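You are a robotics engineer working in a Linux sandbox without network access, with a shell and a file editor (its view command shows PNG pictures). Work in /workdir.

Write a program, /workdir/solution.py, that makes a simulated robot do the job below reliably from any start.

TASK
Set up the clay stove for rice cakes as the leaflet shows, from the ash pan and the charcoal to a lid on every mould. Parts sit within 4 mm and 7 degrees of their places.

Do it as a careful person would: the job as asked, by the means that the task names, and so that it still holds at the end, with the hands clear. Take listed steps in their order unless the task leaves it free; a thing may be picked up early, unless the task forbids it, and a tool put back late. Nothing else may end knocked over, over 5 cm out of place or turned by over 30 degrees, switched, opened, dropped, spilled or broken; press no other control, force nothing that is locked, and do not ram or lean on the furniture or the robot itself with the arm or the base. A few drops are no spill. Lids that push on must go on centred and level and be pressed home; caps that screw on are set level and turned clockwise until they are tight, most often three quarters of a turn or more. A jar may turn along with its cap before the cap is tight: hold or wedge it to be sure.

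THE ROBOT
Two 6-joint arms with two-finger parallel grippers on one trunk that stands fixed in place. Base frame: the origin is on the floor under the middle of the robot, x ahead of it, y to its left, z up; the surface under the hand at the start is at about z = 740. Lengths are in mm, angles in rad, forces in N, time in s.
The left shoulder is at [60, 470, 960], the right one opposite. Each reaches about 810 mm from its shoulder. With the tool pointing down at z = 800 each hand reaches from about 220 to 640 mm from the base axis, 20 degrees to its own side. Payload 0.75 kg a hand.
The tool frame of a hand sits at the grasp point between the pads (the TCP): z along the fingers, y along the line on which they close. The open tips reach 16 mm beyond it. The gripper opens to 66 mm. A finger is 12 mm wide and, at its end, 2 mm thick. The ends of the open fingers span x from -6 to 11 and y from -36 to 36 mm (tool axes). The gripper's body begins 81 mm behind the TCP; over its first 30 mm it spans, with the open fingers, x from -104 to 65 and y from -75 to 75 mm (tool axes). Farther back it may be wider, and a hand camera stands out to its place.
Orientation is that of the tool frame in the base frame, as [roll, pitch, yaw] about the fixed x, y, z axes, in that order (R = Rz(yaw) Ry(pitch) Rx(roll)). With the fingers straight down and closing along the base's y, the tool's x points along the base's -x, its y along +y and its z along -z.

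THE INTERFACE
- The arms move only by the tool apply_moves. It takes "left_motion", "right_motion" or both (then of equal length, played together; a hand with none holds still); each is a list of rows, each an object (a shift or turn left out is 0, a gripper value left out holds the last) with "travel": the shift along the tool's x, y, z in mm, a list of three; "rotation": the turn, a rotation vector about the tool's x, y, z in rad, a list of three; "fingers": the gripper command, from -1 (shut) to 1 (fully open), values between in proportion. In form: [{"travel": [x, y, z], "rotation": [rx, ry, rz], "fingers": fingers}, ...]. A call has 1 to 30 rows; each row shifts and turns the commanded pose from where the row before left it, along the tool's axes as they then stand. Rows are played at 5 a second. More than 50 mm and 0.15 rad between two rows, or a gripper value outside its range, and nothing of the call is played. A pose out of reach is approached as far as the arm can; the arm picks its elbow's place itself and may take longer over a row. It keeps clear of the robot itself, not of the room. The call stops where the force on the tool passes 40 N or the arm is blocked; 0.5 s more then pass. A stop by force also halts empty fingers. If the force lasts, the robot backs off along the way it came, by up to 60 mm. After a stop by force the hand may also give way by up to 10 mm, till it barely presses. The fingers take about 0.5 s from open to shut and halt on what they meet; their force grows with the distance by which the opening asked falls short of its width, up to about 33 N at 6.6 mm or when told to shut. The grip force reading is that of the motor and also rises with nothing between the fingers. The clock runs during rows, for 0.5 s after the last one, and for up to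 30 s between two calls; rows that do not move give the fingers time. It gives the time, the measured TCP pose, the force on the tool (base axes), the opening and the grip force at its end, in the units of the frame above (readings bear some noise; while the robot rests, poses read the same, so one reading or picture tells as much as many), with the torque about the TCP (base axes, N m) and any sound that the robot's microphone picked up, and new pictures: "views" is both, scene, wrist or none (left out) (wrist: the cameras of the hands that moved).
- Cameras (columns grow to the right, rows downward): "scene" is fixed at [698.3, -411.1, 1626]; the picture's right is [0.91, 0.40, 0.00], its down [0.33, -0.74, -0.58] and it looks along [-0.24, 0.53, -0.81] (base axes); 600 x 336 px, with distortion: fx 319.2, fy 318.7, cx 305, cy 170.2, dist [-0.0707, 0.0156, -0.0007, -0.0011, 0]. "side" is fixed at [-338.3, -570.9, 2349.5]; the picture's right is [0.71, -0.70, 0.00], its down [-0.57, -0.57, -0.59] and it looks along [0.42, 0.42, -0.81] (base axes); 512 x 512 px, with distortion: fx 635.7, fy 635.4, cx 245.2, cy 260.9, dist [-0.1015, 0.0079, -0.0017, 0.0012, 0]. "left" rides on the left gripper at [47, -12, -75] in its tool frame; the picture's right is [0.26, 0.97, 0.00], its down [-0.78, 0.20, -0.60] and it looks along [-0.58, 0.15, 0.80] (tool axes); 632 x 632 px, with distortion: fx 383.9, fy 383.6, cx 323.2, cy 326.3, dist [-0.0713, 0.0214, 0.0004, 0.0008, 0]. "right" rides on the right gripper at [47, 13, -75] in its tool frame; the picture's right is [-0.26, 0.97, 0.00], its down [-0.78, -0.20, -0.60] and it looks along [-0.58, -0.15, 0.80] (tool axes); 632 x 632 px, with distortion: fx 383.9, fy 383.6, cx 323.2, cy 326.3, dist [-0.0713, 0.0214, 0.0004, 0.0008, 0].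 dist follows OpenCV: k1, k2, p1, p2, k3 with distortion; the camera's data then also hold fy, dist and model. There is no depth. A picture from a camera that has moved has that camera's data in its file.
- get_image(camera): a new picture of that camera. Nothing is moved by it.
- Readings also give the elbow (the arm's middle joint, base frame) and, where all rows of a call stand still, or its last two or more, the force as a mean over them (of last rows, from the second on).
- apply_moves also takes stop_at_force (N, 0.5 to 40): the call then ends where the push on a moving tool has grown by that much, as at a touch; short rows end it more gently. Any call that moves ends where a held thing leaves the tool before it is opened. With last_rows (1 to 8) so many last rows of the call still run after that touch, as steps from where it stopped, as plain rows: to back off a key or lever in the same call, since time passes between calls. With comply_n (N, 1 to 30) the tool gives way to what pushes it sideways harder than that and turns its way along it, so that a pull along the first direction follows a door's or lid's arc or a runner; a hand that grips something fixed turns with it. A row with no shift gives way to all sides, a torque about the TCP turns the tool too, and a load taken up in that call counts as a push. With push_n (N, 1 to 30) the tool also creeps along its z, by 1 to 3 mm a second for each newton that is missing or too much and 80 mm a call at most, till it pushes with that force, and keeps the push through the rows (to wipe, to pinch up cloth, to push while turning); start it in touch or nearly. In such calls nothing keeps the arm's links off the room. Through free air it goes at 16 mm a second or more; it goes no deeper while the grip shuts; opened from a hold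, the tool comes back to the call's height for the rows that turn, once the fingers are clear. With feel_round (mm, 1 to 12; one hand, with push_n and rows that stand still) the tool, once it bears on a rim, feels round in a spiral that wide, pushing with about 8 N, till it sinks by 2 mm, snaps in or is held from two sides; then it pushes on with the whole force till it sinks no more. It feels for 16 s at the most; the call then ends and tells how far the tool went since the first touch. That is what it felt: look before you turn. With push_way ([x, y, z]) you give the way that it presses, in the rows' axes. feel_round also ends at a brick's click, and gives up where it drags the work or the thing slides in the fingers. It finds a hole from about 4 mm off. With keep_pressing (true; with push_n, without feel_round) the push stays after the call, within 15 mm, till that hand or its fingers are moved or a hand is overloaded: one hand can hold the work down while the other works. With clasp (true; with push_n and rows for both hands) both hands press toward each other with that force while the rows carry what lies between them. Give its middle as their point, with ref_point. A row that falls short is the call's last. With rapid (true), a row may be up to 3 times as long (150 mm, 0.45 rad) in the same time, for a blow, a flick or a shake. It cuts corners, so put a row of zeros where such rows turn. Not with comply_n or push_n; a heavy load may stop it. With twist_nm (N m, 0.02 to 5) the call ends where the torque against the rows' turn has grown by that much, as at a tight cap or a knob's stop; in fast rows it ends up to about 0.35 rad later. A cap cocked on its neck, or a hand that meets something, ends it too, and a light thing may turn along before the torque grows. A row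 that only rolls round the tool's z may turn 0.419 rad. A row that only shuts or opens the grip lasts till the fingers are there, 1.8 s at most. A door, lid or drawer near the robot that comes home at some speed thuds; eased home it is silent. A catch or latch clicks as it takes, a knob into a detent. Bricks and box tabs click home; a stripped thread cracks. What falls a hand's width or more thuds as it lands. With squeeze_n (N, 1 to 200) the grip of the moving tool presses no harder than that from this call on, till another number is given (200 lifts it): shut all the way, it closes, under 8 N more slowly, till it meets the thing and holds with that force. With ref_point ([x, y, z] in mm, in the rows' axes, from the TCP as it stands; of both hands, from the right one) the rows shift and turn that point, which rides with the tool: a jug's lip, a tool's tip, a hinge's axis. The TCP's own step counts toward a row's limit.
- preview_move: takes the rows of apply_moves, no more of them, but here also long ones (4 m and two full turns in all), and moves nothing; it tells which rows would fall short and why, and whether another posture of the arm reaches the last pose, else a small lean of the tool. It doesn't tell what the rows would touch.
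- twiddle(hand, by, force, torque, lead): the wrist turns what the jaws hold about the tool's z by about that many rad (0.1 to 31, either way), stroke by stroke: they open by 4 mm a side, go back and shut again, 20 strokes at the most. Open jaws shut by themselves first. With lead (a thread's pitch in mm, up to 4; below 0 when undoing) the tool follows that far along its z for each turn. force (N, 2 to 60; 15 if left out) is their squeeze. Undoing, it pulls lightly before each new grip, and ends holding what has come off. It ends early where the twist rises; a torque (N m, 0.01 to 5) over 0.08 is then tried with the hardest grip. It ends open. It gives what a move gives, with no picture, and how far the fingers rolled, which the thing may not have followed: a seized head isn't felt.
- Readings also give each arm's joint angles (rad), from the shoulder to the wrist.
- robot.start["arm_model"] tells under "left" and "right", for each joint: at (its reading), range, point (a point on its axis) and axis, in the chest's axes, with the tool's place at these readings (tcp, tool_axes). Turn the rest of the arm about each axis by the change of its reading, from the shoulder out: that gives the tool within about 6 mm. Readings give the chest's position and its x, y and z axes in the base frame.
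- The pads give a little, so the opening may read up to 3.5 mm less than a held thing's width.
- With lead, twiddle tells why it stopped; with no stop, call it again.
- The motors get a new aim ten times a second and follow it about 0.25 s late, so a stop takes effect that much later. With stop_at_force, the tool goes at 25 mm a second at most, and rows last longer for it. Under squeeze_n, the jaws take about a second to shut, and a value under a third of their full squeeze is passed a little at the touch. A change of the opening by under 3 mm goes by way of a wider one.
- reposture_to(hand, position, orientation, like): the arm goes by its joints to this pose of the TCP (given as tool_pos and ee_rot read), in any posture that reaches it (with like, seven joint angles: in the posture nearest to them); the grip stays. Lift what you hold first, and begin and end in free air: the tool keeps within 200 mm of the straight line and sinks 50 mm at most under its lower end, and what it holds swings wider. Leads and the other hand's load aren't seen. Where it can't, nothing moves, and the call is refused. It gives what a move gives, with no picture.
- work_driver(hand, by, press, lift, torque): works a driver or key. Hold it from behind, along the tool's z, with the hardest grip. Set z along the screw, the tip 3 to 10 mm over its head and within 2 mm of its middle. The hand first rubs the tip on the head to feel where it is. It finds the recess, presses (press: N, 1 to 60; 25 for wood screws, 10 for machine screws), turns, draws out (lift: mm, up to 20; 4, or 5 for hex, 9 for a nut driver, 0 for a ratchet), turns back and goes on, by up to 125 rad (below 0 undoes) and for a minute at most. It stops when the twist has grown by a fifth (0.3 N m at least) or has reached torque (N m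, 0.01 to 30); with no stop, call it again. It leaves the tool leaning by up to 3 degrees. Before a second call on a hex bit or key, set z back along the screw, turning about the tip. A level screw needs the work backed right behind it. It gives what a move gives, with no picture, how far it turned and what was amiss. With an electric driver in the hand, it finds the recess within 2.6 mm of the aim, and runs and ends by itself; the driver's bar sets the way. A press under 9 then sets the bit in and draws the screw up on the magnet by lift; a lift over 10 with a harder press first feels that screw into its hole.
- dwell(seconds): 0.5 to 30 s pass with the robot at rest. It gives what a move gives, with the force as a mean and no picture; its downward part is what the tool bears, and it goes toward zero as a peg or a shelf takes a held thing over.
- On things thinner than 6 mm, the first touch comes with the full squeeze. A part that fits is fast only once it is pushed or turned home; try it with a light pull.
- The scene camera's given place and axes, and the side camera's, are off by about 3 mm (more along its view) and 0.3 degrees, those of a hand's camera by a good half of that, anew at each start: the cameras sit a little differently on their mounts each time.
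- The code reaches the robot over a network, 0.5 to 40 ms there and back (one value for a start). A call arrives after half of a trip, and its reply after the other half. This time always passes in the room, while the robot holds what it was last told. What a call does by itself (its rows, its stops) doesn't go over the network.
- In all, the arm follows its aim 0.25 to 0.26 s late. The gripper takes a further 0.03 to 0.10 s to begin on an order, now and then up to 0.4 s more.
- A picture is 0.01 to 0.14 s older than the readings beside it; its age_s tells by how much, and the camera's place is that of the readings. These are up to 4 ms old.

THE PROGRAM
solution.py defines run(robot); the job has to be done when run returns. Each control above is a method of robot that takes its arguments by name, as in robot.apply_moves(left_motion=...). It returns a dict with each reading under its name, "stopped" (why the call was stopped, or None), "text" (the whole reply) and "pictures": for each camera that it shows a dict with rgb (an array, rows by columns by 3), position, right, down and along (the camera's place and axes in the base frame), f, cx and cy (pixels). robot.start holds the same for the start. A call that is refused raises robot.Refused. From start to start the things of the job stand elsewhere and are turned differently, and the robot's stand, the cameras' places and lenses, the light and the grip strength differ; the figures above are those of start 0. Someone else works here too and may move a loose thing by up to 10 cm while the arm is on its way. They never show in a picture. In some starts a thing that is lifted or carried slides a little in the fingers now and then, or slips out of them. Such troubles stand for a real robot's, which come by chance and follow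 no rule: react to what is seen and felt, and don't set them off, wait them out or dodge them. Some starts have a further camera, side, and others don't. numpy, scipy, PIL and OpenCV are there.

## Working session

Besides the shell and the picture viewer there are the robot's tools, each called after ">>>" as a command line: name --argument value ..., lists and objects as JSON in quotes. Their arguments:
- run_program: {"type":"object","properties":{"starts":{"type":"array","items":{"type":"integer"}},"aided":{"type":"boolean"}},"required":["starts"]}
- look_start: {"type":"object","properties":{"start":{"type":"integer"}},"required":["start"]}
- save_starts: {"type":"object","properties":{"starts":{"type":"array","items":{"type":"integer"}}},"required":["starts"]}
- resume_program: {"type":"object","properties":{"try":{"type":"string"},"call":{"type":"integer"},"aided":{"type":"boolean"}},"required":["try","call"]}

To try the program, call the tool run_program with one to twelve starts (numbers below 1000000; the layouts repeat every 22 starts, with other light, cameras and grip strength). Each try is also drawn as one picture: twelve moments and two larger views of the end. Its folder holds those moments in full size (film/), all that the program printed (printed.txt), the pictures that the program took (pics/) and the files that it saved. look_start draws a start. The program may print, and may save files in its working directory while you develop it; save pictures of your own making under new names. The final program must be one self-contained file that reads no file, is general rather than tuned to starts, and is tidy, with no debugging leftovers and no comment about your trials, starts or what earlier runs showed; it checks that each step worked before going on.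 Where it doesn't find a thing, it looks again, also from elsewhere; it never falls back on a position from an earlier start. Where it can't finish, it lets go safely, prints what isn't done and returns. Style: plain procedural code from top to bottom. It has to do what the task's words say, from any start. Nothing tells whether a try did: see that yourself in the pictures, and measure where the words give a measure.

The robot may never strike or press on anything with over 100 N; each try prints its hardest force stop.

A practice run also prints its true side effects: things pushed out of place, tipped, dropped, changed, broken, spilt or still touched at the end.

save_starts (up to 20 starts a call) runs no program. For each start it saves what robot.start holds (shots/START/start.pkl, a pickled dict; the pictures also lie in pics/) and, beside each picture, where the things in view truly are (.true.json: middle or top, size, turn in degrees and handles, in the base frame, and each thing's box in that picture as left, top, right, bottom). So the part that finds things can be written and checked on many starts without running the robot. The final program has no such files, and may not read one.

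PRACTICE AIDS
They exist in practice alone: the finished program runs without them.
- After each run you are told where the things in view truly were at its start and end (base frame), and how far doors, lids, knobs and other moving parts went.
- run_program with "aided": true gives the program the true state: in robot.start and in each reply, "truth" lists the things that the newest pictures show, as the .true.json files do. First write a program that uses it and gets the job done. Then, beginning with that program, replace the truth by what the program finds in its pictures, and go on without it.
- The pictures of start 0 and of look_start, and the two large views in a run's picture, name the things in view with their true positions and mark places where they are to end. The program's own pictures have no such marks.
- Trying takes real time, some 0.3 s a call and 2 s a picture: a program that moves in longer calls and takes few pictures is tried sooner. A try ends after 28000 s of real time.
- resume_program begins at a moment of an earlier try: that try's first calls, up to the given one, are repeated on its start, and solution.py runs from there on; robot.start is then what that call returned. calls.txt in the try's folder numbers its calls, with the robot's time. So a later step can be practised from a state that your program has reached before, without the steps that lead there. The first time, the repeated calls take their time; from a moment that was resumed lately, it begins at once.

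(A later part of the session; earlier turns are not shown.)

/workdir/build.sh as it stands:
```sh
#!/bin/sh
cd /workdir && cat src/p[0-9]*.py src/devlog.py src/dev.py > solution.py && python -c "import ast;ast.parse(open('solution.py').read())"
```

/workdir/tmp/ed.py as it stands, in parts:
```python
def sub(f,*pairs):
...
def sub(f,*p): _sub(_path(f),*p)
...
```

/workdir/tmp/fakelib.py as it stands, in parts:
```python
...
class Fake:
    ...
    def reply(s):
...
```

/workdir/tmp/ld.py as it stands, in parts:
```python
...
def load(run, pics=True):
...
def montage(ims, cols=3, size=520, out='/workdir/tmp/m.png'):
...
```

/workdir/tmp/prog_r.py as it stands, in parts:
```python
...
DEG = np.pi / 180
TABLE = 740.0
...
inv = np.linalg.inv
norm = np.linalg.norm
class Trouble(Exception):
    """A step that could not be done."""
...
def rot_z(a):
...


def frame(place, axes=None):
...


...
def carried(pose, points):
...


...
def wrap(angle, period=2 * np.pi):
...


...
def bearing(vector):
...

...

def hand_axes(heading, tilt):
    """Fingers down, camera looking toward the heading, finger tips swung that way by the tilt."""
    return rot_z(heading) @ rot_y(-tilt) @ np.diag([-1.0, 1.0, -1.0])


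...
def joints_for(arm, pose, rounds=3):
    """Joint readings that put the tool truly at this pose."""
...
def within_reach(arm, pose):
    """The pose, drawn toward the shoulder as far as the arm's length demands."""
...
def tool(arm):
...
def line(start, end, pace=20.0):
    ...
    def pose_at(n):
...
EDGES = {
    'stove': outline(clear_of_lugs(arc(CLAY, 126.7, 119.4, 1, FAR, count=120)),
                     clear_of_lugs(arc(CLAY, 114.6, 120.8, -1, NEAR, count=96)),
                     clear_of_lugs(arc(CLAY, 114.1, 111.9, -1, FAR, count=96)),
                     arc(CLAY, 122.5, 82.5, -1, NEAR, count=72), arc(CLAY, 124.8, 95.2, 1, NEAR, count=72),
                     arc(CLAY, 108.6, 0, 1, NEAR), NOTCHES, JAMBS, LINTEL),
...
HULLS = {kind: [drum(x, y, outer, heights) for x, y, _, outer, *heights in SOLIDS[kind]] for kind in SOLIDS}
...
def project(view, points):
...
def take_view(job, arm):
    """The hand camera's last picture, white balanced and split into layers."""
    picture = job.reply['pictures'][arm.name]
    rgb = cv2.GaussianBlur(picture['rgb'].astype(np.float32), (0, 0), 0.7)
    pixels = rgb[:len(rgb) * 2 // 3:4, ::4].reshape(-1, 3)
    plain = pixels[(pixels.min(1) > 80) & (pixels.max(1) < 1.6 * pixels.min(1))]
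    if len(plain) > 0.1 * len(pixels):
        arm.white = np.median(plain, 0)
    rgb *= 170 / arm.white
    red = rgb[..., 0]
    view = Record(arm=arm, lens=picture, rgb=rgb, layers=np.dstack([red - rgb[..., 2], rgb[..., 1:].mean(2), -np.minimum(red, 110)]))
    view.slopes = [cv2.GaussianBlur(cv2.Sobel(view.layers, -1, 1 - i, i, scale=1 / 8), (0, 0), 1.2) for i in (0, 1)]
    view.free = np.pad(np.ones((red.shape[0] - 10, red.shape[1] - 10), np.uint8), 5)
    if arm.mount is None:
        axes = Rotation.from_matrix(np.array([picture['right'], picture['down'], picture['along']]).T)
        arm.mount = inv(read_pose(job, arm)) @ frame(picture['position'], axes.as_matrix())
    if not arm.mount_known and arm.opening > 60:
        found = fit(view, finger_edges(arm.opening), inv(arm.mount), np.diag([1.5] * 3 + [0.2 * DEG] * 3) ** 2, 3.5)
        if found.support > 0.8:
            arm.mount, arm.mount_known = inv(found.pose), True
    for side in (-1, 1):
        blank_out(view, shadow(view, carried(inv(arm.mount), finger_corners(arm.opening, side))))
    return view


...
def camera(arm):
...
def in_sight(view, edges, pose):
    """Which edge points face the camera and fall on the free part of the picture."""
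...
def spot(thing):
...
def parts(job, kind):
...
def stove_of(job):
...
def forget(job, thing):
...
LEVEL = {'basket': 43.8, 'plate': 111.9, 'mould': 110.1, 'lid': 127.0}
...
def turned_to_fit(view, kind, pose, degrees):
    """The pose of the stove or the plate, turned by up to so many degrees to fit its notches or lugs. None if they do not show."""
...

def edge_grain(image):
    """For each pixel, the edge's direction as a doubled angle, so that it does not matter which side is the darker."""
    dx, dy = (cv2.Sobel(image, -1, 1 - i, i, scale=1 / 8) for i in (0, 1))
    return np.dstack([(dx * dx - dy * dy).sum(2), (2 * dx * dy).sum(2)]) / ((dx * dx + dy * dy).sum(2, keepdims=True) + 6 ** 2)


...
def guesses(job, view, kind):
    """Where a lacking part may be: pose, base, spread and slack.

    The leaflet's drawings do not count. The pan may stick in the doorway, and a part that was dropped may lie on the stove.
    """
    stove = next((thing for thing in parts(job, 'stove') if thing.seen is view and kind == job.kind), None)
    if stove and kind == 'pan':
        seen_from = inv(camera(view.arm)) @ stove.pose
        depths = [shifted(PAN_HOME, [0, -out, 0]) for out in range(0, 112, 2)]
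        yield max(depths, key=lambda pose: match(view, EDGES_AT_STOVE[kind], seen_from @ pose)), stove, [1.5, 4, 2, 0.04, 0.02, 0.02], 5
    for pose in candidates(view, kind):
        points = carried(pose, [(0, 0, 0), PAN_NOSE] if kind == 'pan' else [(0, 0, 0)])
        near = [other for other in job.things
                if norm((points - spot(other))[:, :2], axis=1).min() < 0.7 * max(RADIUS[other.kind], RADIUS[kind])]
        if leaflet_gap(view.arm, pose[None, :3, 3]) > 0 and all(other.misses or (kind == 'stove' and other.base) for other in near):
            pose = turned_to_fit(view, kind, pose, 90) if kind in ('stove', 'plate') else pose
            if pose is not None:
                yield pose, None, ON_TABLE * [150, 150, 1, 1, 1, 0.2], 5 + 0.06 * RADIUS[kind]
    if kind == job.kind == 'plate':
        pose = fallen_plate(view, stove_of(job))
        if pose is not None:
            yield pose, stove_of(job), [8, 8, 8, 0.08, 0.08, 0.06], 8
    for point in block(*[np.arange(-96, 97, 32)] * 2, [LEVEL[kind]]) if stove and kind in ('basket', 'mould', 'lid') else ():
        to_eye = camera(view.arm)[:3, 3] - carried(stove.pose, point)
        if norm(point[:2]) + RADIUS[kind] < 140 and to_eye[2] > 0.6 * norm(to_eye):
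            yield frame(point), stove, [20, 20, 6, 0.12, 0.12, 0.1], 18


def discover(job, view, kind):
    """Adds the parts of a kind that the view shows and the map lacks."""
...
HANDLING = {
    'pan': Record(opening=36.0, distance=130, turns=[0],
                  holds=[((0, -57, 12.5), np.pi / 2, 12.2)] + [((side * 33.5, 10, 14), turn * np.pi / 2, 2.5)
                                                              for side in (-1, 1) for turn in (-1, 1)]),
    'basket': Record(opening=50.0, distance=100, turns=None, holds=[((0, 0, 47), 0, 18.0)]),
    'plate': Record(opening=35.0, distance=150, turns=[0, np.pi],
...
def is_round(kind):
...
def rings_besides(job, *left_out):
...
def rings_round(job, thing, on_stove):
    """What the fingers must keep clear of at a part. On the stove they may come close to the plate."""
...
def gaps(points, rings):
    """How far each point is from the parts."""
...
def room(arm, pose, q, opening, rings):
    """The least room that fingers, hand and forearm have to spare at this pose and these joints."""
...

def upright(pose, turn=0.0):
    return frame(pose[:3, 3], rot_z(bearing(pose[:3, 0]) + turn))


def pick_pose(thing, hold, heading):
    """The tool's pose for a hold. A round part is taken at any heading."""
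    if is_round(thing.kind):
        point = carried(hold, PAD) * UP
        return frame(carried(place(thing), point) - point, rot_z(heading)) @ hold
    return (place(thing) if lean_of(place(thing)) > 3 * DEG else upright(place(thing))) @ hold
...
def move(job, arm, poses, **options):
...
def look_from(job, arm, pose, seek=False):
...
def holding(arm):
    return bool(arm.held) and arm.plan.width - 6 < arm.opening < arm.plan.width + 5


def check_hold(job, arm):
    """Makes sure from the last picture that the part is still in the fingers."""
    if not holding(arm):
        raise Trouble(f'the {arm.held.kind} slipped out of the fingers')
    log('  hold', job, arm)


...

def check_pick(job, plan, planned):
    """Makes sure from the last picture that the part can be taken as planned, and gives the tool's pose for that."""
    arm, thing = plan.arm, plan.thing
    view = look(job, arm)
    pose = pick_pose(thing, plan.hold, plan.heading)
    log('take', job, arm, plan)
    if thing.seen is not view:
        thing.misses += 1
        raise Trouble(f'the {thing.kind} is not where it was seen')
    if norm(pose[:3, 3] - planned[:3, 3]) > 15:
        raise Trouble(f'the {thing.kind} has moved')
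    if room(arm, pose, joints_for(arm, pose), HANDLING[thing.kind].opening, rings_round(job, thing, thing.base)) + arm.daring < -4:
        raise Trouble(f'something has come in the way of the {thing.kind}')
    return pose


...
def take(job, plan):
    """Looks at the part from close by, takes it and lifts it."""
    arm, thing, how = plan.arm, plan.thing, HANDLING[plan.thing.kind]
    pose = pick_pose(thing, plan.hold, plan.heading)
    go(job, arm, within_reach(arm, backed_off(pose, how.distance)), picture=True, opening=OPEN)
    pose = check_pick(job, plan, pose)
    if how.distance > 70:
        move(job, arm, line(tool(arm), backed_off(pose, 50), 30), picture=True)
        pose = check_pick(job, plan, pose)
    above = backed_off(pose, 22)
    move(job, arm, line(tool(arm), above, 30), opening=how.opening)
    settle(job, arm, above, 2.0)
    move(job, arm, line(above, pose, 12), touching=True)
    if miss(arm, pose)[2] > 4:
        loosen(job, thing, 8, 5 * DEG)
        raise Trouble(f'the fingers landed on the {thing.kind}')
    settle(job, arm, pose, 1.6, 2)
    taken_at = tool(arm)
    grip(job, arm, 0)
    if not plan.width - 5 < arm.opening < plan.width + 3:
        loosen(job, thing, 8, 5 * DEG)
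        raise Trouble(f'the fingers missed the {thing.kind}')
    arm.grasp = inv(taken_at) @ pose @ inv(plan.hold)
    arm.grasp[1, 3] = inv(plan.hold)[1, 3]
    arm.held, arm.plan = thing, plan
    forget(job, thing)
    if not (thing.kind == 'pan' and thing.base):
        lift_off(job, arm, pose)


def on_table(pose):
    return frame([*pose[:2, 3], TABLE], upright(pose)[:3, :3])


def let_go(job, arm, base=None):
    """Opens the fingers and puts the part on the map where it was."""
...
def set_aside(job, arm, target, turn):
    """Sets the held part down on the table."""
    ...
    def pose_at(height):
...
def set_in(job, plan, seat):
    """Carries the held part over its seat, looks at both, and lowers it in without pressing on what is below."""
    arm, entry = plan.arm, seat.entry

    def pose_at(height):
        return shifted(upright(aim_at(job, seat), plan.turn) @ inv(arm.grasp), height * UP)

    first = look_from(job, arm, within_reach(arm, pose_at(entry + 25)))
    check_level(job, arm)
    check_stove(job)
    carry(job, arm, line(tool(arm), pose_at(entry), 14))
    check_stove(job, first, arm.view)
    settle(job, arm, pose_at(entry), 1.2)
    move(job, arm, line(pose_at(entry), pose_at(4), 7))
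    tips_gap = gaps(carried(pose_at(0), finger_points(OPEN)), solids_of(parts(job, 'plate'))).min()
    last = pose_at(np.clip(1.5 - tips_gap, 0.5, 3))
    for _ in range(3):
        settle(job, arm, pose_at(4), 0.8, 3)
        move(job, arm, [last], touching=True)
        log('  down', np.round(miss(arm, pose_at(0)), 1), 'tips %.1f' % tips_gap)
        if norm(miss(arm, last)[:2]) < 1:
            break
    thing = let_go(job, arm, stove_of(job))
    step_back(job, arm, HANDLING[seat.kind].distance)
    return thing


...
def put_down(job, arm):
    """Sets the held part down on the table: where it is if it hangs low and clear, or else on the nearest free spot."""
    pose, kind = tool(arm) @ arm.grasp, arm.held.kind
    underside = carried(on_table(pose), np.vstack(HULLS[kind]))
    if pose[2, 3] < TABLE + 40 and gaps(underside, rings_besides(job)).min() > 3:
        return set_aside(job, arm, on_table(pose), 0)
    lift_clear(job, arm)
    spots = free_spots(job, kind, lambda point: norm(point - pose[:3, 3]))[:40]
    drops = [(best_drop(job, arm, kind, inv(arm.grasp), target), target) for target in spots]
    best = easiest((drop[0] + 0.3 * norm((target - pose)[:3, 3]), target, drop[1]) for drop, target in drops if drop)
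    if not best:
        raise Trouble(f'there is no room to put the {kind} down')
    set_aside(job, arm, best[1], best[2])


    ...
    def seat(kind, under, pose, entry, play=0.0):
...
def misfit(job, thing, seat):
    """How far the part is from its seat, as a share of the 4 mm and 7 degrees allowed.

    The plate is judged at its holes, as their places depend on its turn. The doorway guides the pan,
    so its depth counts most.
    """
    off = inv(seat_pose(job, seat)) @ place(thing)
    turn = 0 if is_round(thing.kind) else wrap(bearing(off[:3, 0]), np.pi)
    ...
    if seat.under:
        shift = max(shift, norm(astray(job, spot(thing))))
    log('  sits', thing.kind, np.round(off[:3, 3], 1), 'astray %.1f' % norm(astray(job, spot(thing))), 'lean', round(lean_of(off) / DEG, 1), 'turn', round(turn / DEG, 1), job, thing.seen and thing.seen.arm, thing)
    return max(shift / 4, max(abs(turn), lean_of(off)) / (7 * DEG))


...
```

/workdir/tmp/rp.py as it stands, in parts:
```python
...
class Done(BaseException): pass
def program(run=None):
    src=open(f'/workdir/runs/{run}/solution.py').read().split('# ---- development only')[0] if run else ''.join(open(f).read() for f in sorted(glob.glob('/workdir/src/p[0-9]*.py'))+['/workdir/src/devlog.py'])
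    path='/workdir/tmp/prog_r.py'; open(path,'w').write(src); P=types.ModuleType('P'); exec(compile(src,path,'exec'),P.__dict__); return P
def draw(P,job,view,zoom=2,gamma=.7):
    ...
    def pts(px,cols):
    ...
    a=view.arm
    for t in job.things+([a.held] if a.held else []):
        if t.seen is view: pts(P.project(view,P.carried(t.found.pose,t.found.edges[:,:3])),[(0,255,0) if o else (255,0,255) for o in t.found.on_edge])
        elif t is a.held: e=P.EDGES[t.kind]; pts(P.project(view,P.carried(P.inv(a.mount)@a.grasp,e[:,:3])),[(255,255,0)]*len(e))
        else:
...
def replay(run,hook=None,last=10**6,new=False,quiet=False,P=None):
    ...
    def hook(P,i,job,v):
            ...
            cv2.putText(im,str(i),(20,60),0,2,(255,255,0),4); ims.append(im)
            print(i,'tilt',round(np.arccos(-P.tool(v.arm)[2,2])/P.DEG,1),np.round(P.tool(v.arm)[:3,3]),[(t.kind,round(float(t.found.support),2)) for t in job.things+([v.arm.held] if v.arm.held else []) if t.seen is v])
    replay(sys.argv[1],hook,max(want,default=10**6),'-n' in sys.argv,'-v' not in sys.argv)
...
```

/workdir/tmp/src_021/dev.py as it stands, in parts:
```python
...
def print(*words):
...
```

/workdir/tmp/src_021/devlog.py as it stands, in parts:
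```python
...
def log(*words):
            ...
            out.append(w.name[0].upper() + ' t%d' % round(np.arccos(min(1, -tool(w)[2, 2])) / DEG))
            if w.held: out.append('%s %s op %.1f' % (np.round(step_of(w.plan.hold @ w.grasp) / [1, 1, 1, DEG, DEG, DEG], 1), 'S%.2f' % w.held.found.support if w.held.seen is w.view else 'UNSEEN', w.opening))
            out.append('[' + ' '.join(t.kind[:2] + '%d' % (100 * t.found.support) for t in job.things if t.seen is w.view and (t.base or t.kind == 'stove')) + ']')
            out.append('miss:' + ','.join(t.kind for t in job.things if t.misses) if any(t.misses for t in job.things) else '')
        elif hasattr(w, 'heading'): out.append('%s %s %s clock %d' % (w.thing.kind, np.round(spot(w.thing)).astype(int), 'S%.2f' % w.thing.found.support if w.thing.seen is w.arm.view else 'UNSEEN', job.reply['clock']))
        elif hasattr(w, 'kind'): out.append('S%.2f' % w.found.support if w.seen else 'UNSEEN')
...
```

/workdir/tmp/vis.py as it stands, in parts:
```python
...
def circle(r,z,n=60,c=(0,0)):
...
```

View /workdir/tmp/m.png

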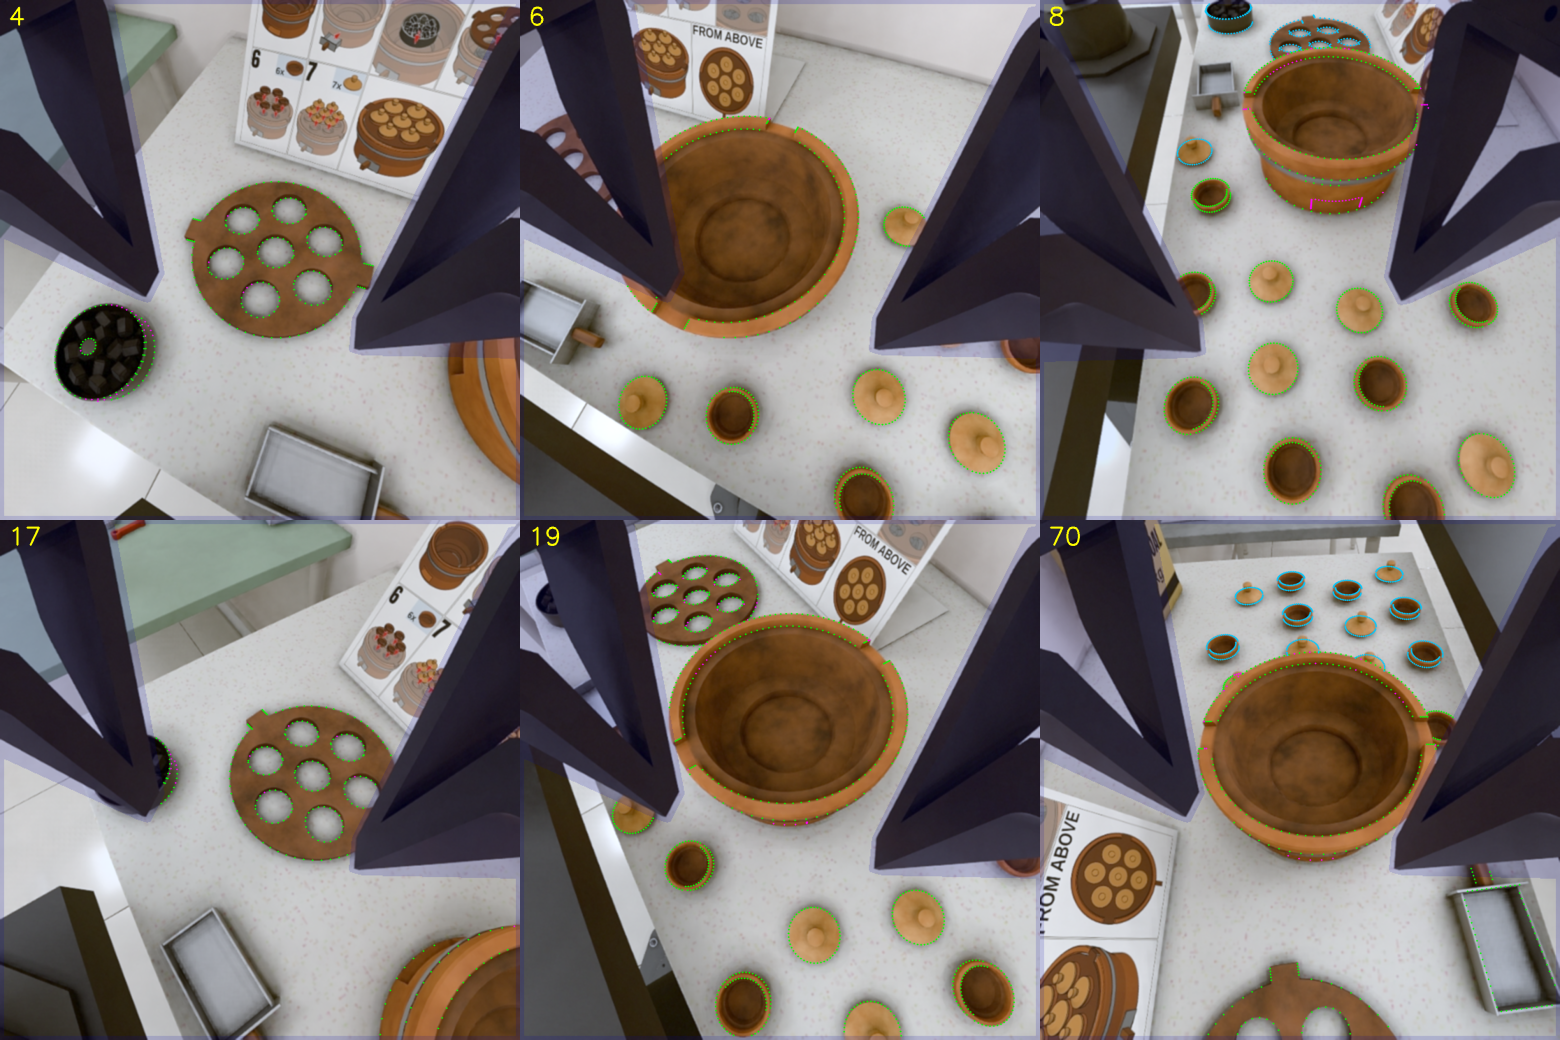

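```bash
cd /workdir/tmp && cat > t93.py <<'E'
import sys
from rp import *
ims=[]
P=program(sys.argv[1]); fit0=P.fit; last={}
def fit(view,edges,guess,doubt,slack):
    f=fit0(view,edges,guess,doubt,slack); 
    if P.norm((P.camera(view.arm)@guess)[:2,3]-[260,439])<25 and len(edges)>10 and view.arm.mount_known and edges[:,:3].max()>60:
        w=P.camera(view.arm)@f.pose
        print('  fit',len(edges),'support %.2f surprise %.1f'%(f.support,f.surprise),np.round(w[:3,3]),round(P.bearing(w[:3,0])/P.DEG),[ '%d/%d'%(f.on_edge[edges[:,10]==g].sum(),(edges[:,10]==g).sum()) for g in range(6)])
        im=np.clip(view.rgb,0,255).astype(np.uint8); z=4; px=P.project(view,P.carried(f.pose,edges[:,:3])); c=np.clip(px.mean(0),110,522).astype(int)
        im=cv2.resize(im,None,fx=z,fy=z,interpolation=cv2.INTER_CUBIC)
        for p,o in zip(px,f.on_edge): cv2.circle(im,(int(p[0]*z+1.5),int(p[1]*z+1.5)),3,(0,255,0) if o else (255,0,255),-1)
        ims.append(im[(c[1]-110)*z:(c[1]+110)*z,(c[0]-110)*z:(c[0]+110)*z][::-1,::-1].copy())
    return f
P.fit=fit
replay(sys.argv[1],lambda P,i,job,v: None,72,quiet=True,P=P)
montage(ims[:6],cols=3,size=520)
E
python t93.py 023_start94
```

```text
  fit 48 support 0.38 surprise 0.1 [269. 440. 741.] 9 ['10/22', '4/12', '4/7', '0/0', '0/7', '0/0']
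  fit 61 support 0.28 surprise 0.1 [267. 429. 740.] -1 ['5/28', '1/2', '2/12', '4/7', '4/7', '1/5']
  fit 74 support 0.41 surprise 0.3 [263. 441. 740.] 1 ['7/36', '6/12', '7/12', '7/7', '3/7', '0/0']
  fit 50 support 0.48 surprise 0.1 [256. 441. 740.] 7 ['1/23', '10/12', '7/7', '0/1', '6/7', '0/0']
  fit 74 support 0.45 surprise 0.3 [264. 443. 740.] 1 ['9/36', '8/12', '7/12', '7/7', '2/7', '0/0']
  fit 65 support 1.00 surprise 0.3 [260. 443. 740.] 5 ['34/34', '11/11', '12/12', '3/3', '5/5', '0/0']
```

View /workdir/tmp/m.png

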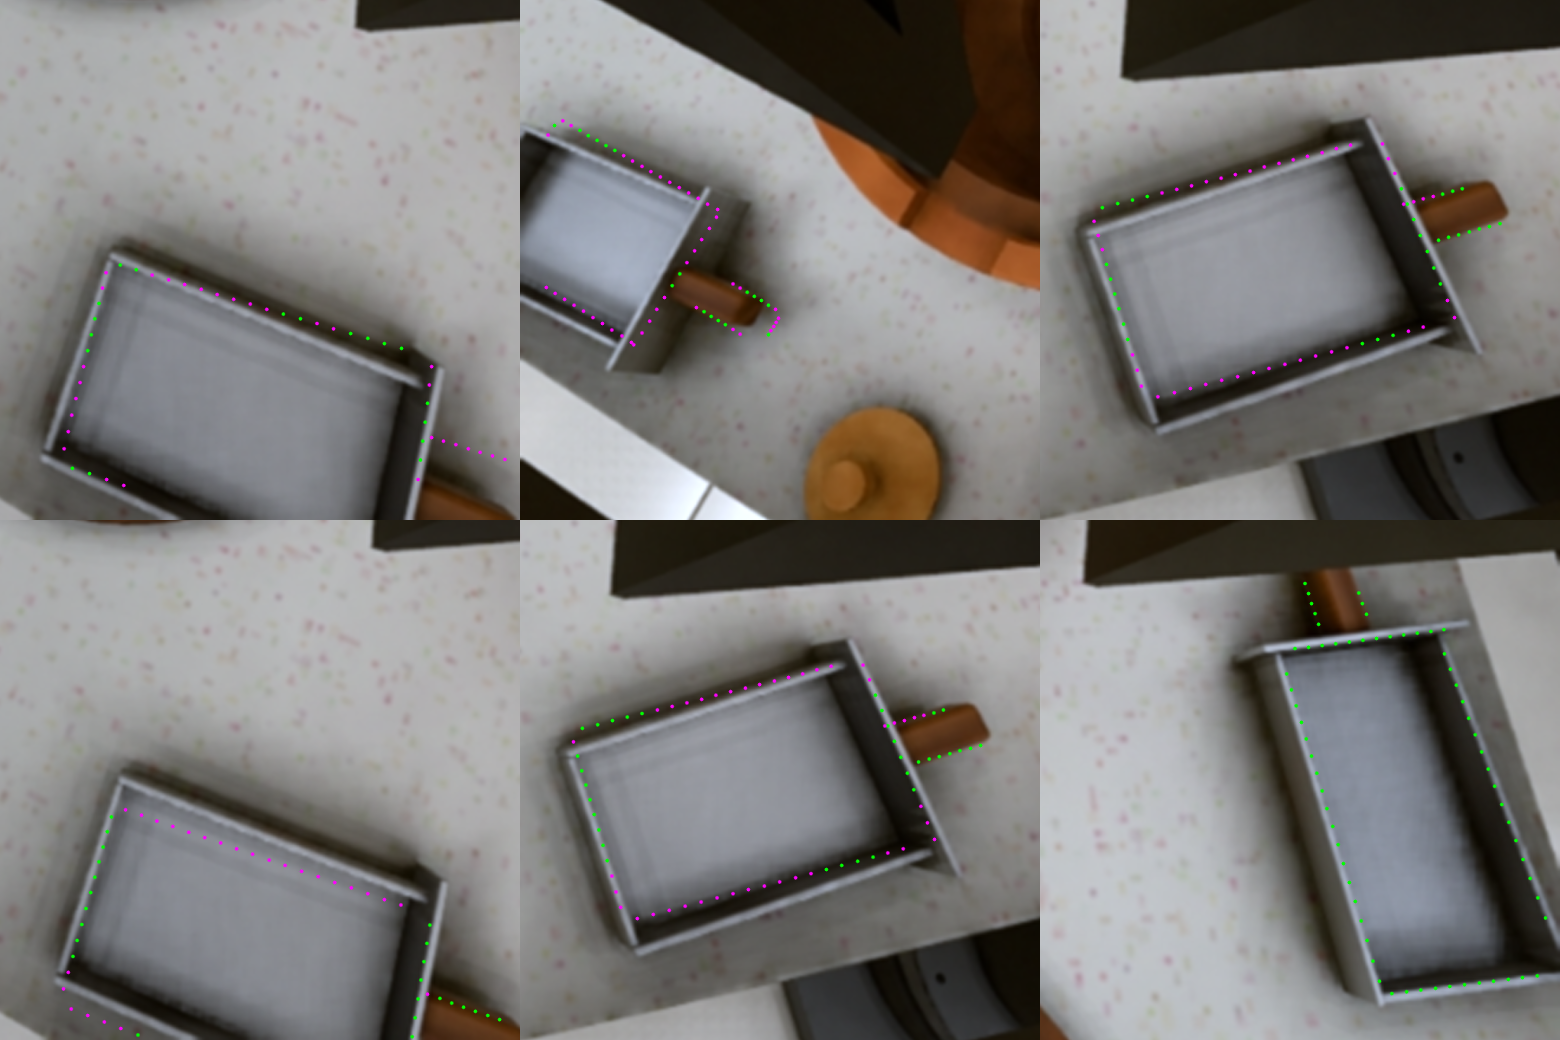

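```bash
cd /workdir/tmp && cat ed.py && grep -n "seen" ../src/*.py | cut -c1-190
```

```text
def sub(f,*pairs):
    f='/workdir/'+f; s=open(f).read()
    for a,b in zip(pairs[::2],pairs[1::2]):
        assert a in s,(f,a); s=s.replace(a,b)
    open(f,'w').write(s)
def between(f,a,b,new):
    f='/workdir/'+f; s=open(f).read(); i=s.index(a); j=s.index(b,i+1) if b else len(s); open(f,'w').write(s[:i]+new+s[j:])
import glob as _g
_sub,_between=sub,between
def _path(f): return f if '/' in f else 'src/'+_g.glob(f'/workdir/src/{f}_*.py')[0].split('/')[-1]
def sub(f,*p): _sub(_path(f),*p)
def between(f,*p): _between(_path(f),*p)
../src/devlog.py:10:            if w.held: out.append('%s %s op %.1f' % (np.round(step_of(w.plan.hold @ w.grasp) / [1, 1, 1, DEG, DEG, DEG], 1), 'S%.2f' % w.held.found.support if w.held.seen
../src/devlog.py:11:            out.append('[' + ' '.join(t.kind[:2] + '%d' % (100 * t.found.support) for t in job.things if t.seen is w.view and (t.base or t.kind == 'stove')) + ']')
../src/devlog.py:13:        elif hasattr(w, 'heading'): out.append('%s %s %s clock %d' % (w.thing.kind, np.round(spot(w.thing)).astype(int), 'S%.2f' % w.thing.found.support if w.thing.seen i
../src/devlog.py:14:        elif hasattr(w, 'kind'): out.append('S%.2f' % w.found.support if w.seen else 'UNSEEN')
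../src/p2_vision.py:327:    thing = Record(kind=kind, mass=MASS[kind], pose=pose, base=base, sightings=sightings, misses=0, seen=None,
../src/p2_vision.py:427:    thing.sightings, thing.misses, thing.seen, thing.found = thing.sightings + 1, 0, view, found
../src/p2_vision.py:547:        seen_from, steps = inv(camera(view.arm)) @ stove.pose @ plane, np.arange(-42 - cells, 43 + cells) * CELL
../src/p2_vision.py:548:        if seen_from[2, 3] > 100 and -seen_from[:3, 2] @ seen_from[:3, 3] > 0.5 * norm(seen_from[:3, 3]):
../src/p2_vision.py:549:            pixels = project(view, carried(seen_from, np.dstack(np.meshgrid(steps, steps, [10.5]))))
../src/p2_vision.py:569:    stove = next((thing for thing in parts(job, 'stove') if thing.seen is view and kind == job.kind), None)
../src/p2_vision.py:571:        seen_from = inv(camera(view.arm)) @ stove.pose
../src/p2_vision.py:573:        yield max(depths, key=lambda pose: match(view, EDGES_AT_STOVE[kind], seen_from @ pose)), stove, [1.5, 4, 2, 0.04, 0.02, 0.02], 5
../src/p2_vision.py:636:    arm.held.seen = view if fits else None
../src/p4_work.py:110:    if stove_of(job).misses or (views and not any(thing.seen is view for thing in marks for view in views)):
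../src/p4_work.py:112:        raise Trouble('the stove is not where it was seen')
../src/p4_work.py:128:    if thing.seen is not view:
../src/p4_work.py:130:        raise Trouble(f'the {thing.kind} is not where it was seen')
../src/p4_work.py:330:        if stove.seen is view and in_sight(view, JAMBS, pose).mean() > 0.7 and not 0.25 < score < 0.4:
../src/p4_work.py:497:        raise Trouble("the stove's opening is not where it was seen")
../src/p4_work.py:521:    if stove_of(job).seen is not view:
../src/p4_work.py:522:        stove_of(job).misses, thing.seen = 1, None
../src/p5_main.py:43:    log('  sits', thing.kind, np.round(off[:3, 3], 1), 'astray %.1f' % norm(astray(job, spot(thing))), 'lean', round(lean_of(off) / DEG, 1), 'turn', round(turn / DEG, 1)
../src/p5_main.py:48:    """Gives the seat to a part that was seen to sit in it, if there is one."""
../src/p5_main.py:50:        if thing.base and thing.seen and not thing.seated and not thing.misses and misfit(job, thing, seat) < allowed:
../src/p5_main.py:124:    thing.misses = int(not thing.seen)
../src/p5_main.py:143:    """Works at a seat until a part is seen to sit in it, asking less of it at each try."""
../src/p5_main.py:164:        seat.part.seen = None
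../src/p5_main.py:167:        unseen = [seat.part for seat in seats if not seat.part.seen]
../src/p5_main.py:168:        if unseen and kind == 'pan':
../src/p5_main.py:169:            look_for(job, unseen[0], distance)
../src/p5_main.py:170:        elif unseen:
../src/p5_main.py:171:            look_at(job, np.mean([spot(thing) for thing in unseen], 0), distance)
../src/p5_main.py:173:        if not seat.part.seen or misfit(job, seat.part, seat) > 0.9:
../src/p5_main.py:175:            seat.part.seated, seat.part.misses, seat.part = False, int(not seat.part.seen), None
```

```bash
cd /workdir/tmp && grep -n "seen\|clock" fake.py fakelib.py | cut -c1-220; cat > e90.py <<'E'
from ed import *
sub('p2', "view = Record(arm=arm, lens=picture, rgb=rgb, layers=np.dstack([red - rgb[..., 2], rgb[..., 1:].mean(2), -np.minimum(red, 110)]))",
 "view = Record(arm=arm, time=job.reply['clock'], lens=picture, rgb=rgb)\n    view.layers = np.dstack([red - rgb[..., 2], rgb[..., 1:].mean(2), -np.minimum(red, 110)])",
 "thing.sightings + 1, 0, view, found", "thing.sightings + 1, 0, view.time, found",
 "if thing.seen is view and kind", "if thing.seen == view.time and kind",
 "arm.held.seen = view if fits", "arm.held.seen = view.time if fits",
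 '''def edge_grain(image):''', '''def fitted_pan(view, pose):
    """The pose near this one at which the pan's edges fit best. Its thin walls mislead a fit that starts askew."""
    eye, doubt = camera(view.arm), np.diag([8, 8, 6, 0.03, 0.03, 0.03]) ** 2
    edges = EDGES['pan'][in_sight(view, EDGES['pan'], inv(eye) @ pose)]
    if len(edges) < 16:
        return None
    fits = [fit(view, edges, inv(eye) @ upright(pose, turn * DEG), doubt, 10) for turn in (0, 4, -4, 8, -8)]
    return on_table(eye @ max(fits, key=lambda found: found.support).pose)


def edge_grain(image):''',
 """            pose = turned_to_fit(view, kind, pose, 90) if kind in ('stove', 'plate') else pose
""", """            if not is_round(kind):
                pose = fitted_pan(view, pose) if kind == 'pan' else turned_to_fit(view, kind, pose, 90)
""")
sub('p3', '''def upright(pose, turn=0.0):
    return frame(pose[:3, 3], rot_z(bearing(pose[:3, 0]) + turn))


''', '')
sub('p1', '''def hand_axes(''', '''def upright(pose, turn=0.0):
    return frame(pose[:3, 3], rot_z(bearing(pose[:3, 0]) + turn))


def on_table(pose):
    return frame([*pose[:2, 3], TABLE], upright(pose)[:3, :3])


def hand_axes(''')
sub('p4', '''def on_table(pose):
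    return frame([*pose[:2, 3], TABLE], upright(pose)[:3, :3])


''', '',
 "thing.seen is view for thing in marks", "thing.seen == view.time for thing in marks",
 "if thing.seen is not view:", "if thing.seen != view.time:",
 "if stove.seen is view and", "if stove.seen == view.time and",
 "if stove_of(job).seen is not view:", "if stove_of(job).seen != view.time:",
 "arm.plan.width - 6 < arm.opening < arm.plan.width + 5", "max(arm.plan.width - 6, arm.plan.width / 2) < arm.opening < arm.plan.width + 5",
 "    if not plan.width - 5 < arm.opening < plan.width + 3:", "    if not max(plan.width - 5, plan.width / 2) < arm.opening < plan.width + 3:",
 "arm.held, arm.plan = thing, plan\n", "arm.held, arm.plan, arm.mishaps = thing, plan, 0\n",
 """    if room(arm, pose, joints_for(arm, pose), HANDLING[thing.kind].opening, rings_round(job, thing, thing.base)) + arm.daring < -4:
""", """    if cramped(arm, pose, thing.kind, rings_round(job, thing, thing.base)):
""",
 '''def check_pick(''', '''def cramped(arm, pose, kind, rings):
    """Whether the hand would touch something on taking or leaving that kind of part at this pose."""
    return room(arm, pose, joints_for(arm, pose), HANDLING[kind].opening, rings) + arm.daring < -4


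def check_pick(''',
 """        check_hold(job, arm)
    move(job, arm, line(tool(arm), pose_at(0), 10), touching=True)
""", """        check_hold(job, arm)
        if cramped(arm, pose_at(0), kind, rings_besides(job)):
            raise Trouble(f'the hand has no room to set the {kind} down')
    move(job, arm, line(tool(arm), pose_at(0), 10), touching=True)
""",
 "first = look_from(job, arm, within_reach(arm, pose_at(entry + 25)))",
 "first = look_from(job, arm, within_reach(arm, pose_at(max(entry + 25, LEVEL['plate'] - LEVEL[seat.kind] + 20))))",
 """    pose, kind = tool(arm) @ arm.grasp, arm.held.kind
    underside = carried(on_table(pose), np.vstack(HULLS[kind]))
    if pose[2, 3] < TABLE + 40 and gaps(underside, rings_besides(job)).min() > 3:
        return set_aside(job, arm, on_table(pose), 0)
""", """    pose, kind, rings = tool(arm) @ arm.grasp, arm.held.kind, rings_besides(job)
    clear = gaps(carried(on_table(pose), np.vstack(HULLS[kind])), rings).min() > 3
    arm.mishaps += 1
    if arm.mishaps == 1 and pose[2, 3] < TABLE + 40 and clear and not cramped(arm, on_table(pose) @ inv(arm.grasp), kind, rings):
        return set_aside(job, arm, on_table(pose), 0)
""")
sub('p5', "job, thing.seen and thing.seen.arm, thing)", "job, next((a for a in job.arms if a.view and a.view.time == thing.seen), None), thing)")
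s=open('/workdir/src/devlog.py').read()
s=s.replace('w.held.seen is w.view','w.held.seen == w.view.time').replace('t.seen is w.view','t.seen == w.view.time').replace('w.thing.seen is w.arm.view','w.thing.seen == w.arm.view.time')
open('/workdir/src/devlog.py','w').write(s)
s=open('rp.py').read().replace('t.seen is view','(t.seen is view or t.seen==getattr(view,"time",-1))').replace('t.seen is v]','t.seen is v or t.seen==getattr(v,"time",-1)]'); open('rp.py','w').write(s)
E
python e90.py && cat > t94.py <<'E'
# pan discovery rate in the survey views, old against new
import sys,copy,glob,time
from rp import *
N=program(); N._emit=lambda *a:None
tot=np.zeros(5,int); T=0
for d in sorted(glob.glob('/workdir/runs/02[23]_*')):
    run=d.split('/')[-1]
    try: L=load(run)
    except Exception: continue
    tr=[t for t in L[0][2]['truth'] if t['name']=='ash pan'][0]; out=[]
    def hook(P,i,job,v):
        global T
        if any(a.held for a in job.arms): raise Done()
        res=[]
        for M in (P,N):
            j=P.Record(arms=[P.Record(**{**vars(a),'errors':a.errors.copy()}) for a in job.arms],things=[P.Record(**vars(t)) for t in job.things],doubt=job.doubt.copy(),kind=None)
            for t in P.parts(j,'pan'): P.forget(j,t)
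            w=P.Record(**{**vars(v),'arm':j.arms[v.arm.name=='right'],'time':1.})
            t0=time.time(); M.discover(j,w,'pan'); T+=(time.time()-t0)*(M is N)
            f=P.parts(j,'pan')
            res.append(None if not f else (round(P.norm(P.spot(f[0])[:2]-tr['centre'][:2])),round(P.wrap(P.bearing(f[0].pose[:3,0])/P.DEG-tr['yaw'],360)),round(f[0].found.support,2)))
        tot[:]+=[1,bool(res[0]),bool(res[1]),bool(res[0] and res[0][0]>25),bool(res[1] and res[1][0]>25)]
        if res[0]!=res[1] and (not res[0] or not res[1] or abs(res[0][2]-res[1][2])>.15): out.append((i,*res))
    replay(run,hook,10,quiet=True)
    print(run,out)
print(tot,T/tot[0])
E
python t94.py 2>&1 | cut -c1-200
```

```text
fake.py:16:    print(n,'t',int(R.clock),'cpu',int(time.process_time()-R.cpu),'moved',np.round((st.pose-p0)[:2,3]),'door',int(bearing(-st.pose[:3,1])/DEG),'in',sum(norm((w.pose-st.pose)[:2,3])<100 for w in R.W)-1,'drags',
fakelib.py:22:        s.T={k:read_pose(job,a) for k,a in s.arms.items()}; s.open={k:66. for k in s.T}; s.clock=0; s.calls=0; s.pics=0; s.trail=[]; s.cpu=time.process_time()
fakelib.py:24:        r=dict(stopped=None,text='',clock=s.clock,pictures={}); s.calls+=1
fakelib.py:28:    def reposture_to(s,hand,position,orientation,like): s.T[hand]=frame(position,Rotation.from_euler('xyz',orientation).as_matrix()); s.clock+=.8; return s.reply()
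fakelib.py:30:        s.clock+=.5; s.pics+=views=='wrist'
fakelib.py:33:                s.T[k]=s.T[k]@nudge(np.r_[w.get('travel',[0,0,0]),w.get('rotation',[0,0,0])]); s.clock+=.2; s.trail.append((k,s.T[k]))
fakelib.py:39:                    s.open[k]=33*(w['fingers']+1); s.clock+=.4*(len(w)==1); pad=carried(s.T[k],PAD)
fakelib.py:62:        t.pose=inv(place(t.base))@w.pose if t.base else w.pose.copy(); t.seen=view; t.sightings+=1; t.misses=0; t.found=Record(support=1,surprise=0,on_edge=np.ones(len(JAMBS),bool),edges=JAMBS)
fakelib.py:63:    if arm.held: arm.held.seen=view; arm.held.found=Record(support=1); arm.grasp=[w for w in W if w.by==arm.name][0].grasp.copy()
022_start80 []
022_start81 [(4, None, (4, 1, np.float64(1.0)))]
022_start82 [(4, None, (7, -3, np.float64(0.86)))]
022_start83 []
022_start84 [(6, None, (14, 1, np.float64(0.94)))]
022_start85 []
022_start86 []
022_start87 []
022_start88 []
022_start89 []
023_start100 []
023_start101 [(4, None, (10, 6, np.float64(1.0)))]
023_start90 [(4, None, (5, 1, np.float64(0.96)))]
023_start91 []
023_start92 [(6, None, (2, 0, np.float64(0.9)))]
023_start93 []
023_start94 [(4, None, (3, -2, np.float64(0.88))), (6, None, (1, -1, np.float64(0.91)))]
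023_start95 []
023_start96 []
023_start98 []
023_start99 []
[121  20  28   0   0] 1.0298230352480549
```

```bash
cd /workdir/tmp && cat > e91.py <<'E'
from ed import *
sub('p2', "            if not is_round(kind):\n", "            if kind in ('stove', 'plate', 'pan'):\n")
E
python e91.py; sed -n 52,66p fakelib.py | cut -c1-220; cat fakeall.sh
```

```text
def fake_look(job,arm,seek=False):
    seek=True
    view=arm.view=Record(arm=arm); W=job.robot.W; C=inv(camera(arm))
    for w in W:
        if w.by: continue
        p=carried(C,w.pose[:3,3]+[0,0,100*(w.kind=='stove')]); vis=p[2]>0 and norm(p)<560 and np.abs(p[:2]/p[2]).max()<.8+RADIUS[w.kind]/p[2]*.5
        if not vis: continue
        c=[t for t in parts(job,w.kind) if norm(spot(t)-w.pose[:3,3])<25]
        if not c and not seek: continue
        t=c[0] if c else remember(job,w.kind,w.pose,np.ones(6))
        t.pose=inv(place(t.base))@w.pose if t.base else w.pose.copy(); t.seen=view; t.sightings+=1; t.misses=0; t.found=Record(support=1,surprise=0,on_edge=np.ones(len(JAMBS),bool),edges=JAMBS)
    if arm.held: arm.held.seen=view; arm.held.found=Record(support=1); arm.grasp=[w for w in W if w.by==arm.name][0].grasp.copy()
    return view
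real_view=take_view
G['look']=fake_look; G['match']=lambda view,edges,pose:0.9*(pose[:3,1]@(inv(camera(view.arm))@[w for w in R.W if w.kind=='stove'][0].pose)[:3,1]>0); G['in_sight']=lambda v,e,p:np.ones(len(e),bool)
#!/bin/sh
cd /workdir; python -c "import sys; sys.path.insert(0,'tmp'); import off"; echo ${@:-$(seq 0 21)} | OMP_NUM_THREADS=1 xargs -P 2 -n 1 python tmp/fake.py 2>&1 | stdbuf -oL cut -c1-250
```

```bash
cd /workdir/tmp && sed -i "s/view=arm.view=Record(arm=arm);/view=arm.view=Record(arm=arm,time=job.robot.clock);/; s/t.seen=view;/t.seen=view.time;/; s/arm.held.seen=view;/arm.held.seen=view.time;/" fakelib.py && cd .. && ./build.sh && time tmp/fakeall.sh 0 3 8 14 | cut -c1-200
cat > tmp/memmon.sh <<'E'
#!/bin/sh
while true; do echo "$(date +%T) $(free -m | awk '/Mem/{print $3}') $(ps -eo rss,comm --sort=-rss | awk 'NR>1&&NR<5{printf "%d:%s ",$1/1024,$2}')" >> /workdir/tmp/mem.txt; sleep 30; done
E
chmod +x tmp/memmon.sh; (setsid nohup tmp/memmon.sh >/dev/null 2>&1 &)
```

```text
3 t 509 cpu 15 moved [-0. -2.] door -123 in 17 drags -30 -30 -30 -30 | L0 L28 L28 L0 L0 L0 L0 L0 L0 L0 L8 L16 L28 L32 L0 L0 L0 L0 L0 L32 R16 L0  
0 t 559 cpu 17 moved [ 1. 24.] door 115 in 17 drags -35 -35 0 | L0 L0 L22 L22 L0 L0 L0 L0 L0 L0 L0 L16 L28 R8 L0 R36 L0 L0 L0 L0 L8 L32 R0 L0 R0 L0  
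14 t 500 cpu 15 moved [ 0. 42.] door 115 in 17 drags -35 -30 0 | L22 L22 L0 L0 L0 L0 L0 L0 L0 L0 L28 L32 L32 L0 L0 L0 L16 L22 R22 L0 R0 L0  
8 t 562 cpu 20 moved [ 3. 35.] door 120 in 17 drags -33 -25 0 | L0 L0 L28 L28 L0 L0 L0 L0 L0 L0 L0 L8 L28 L32 R40 L0 L0 L0 L0 L22 L40 L0 R0 L0 R0 L0  
real	0m37.228s
user	1m10.888s
sys	0m0.236s
```

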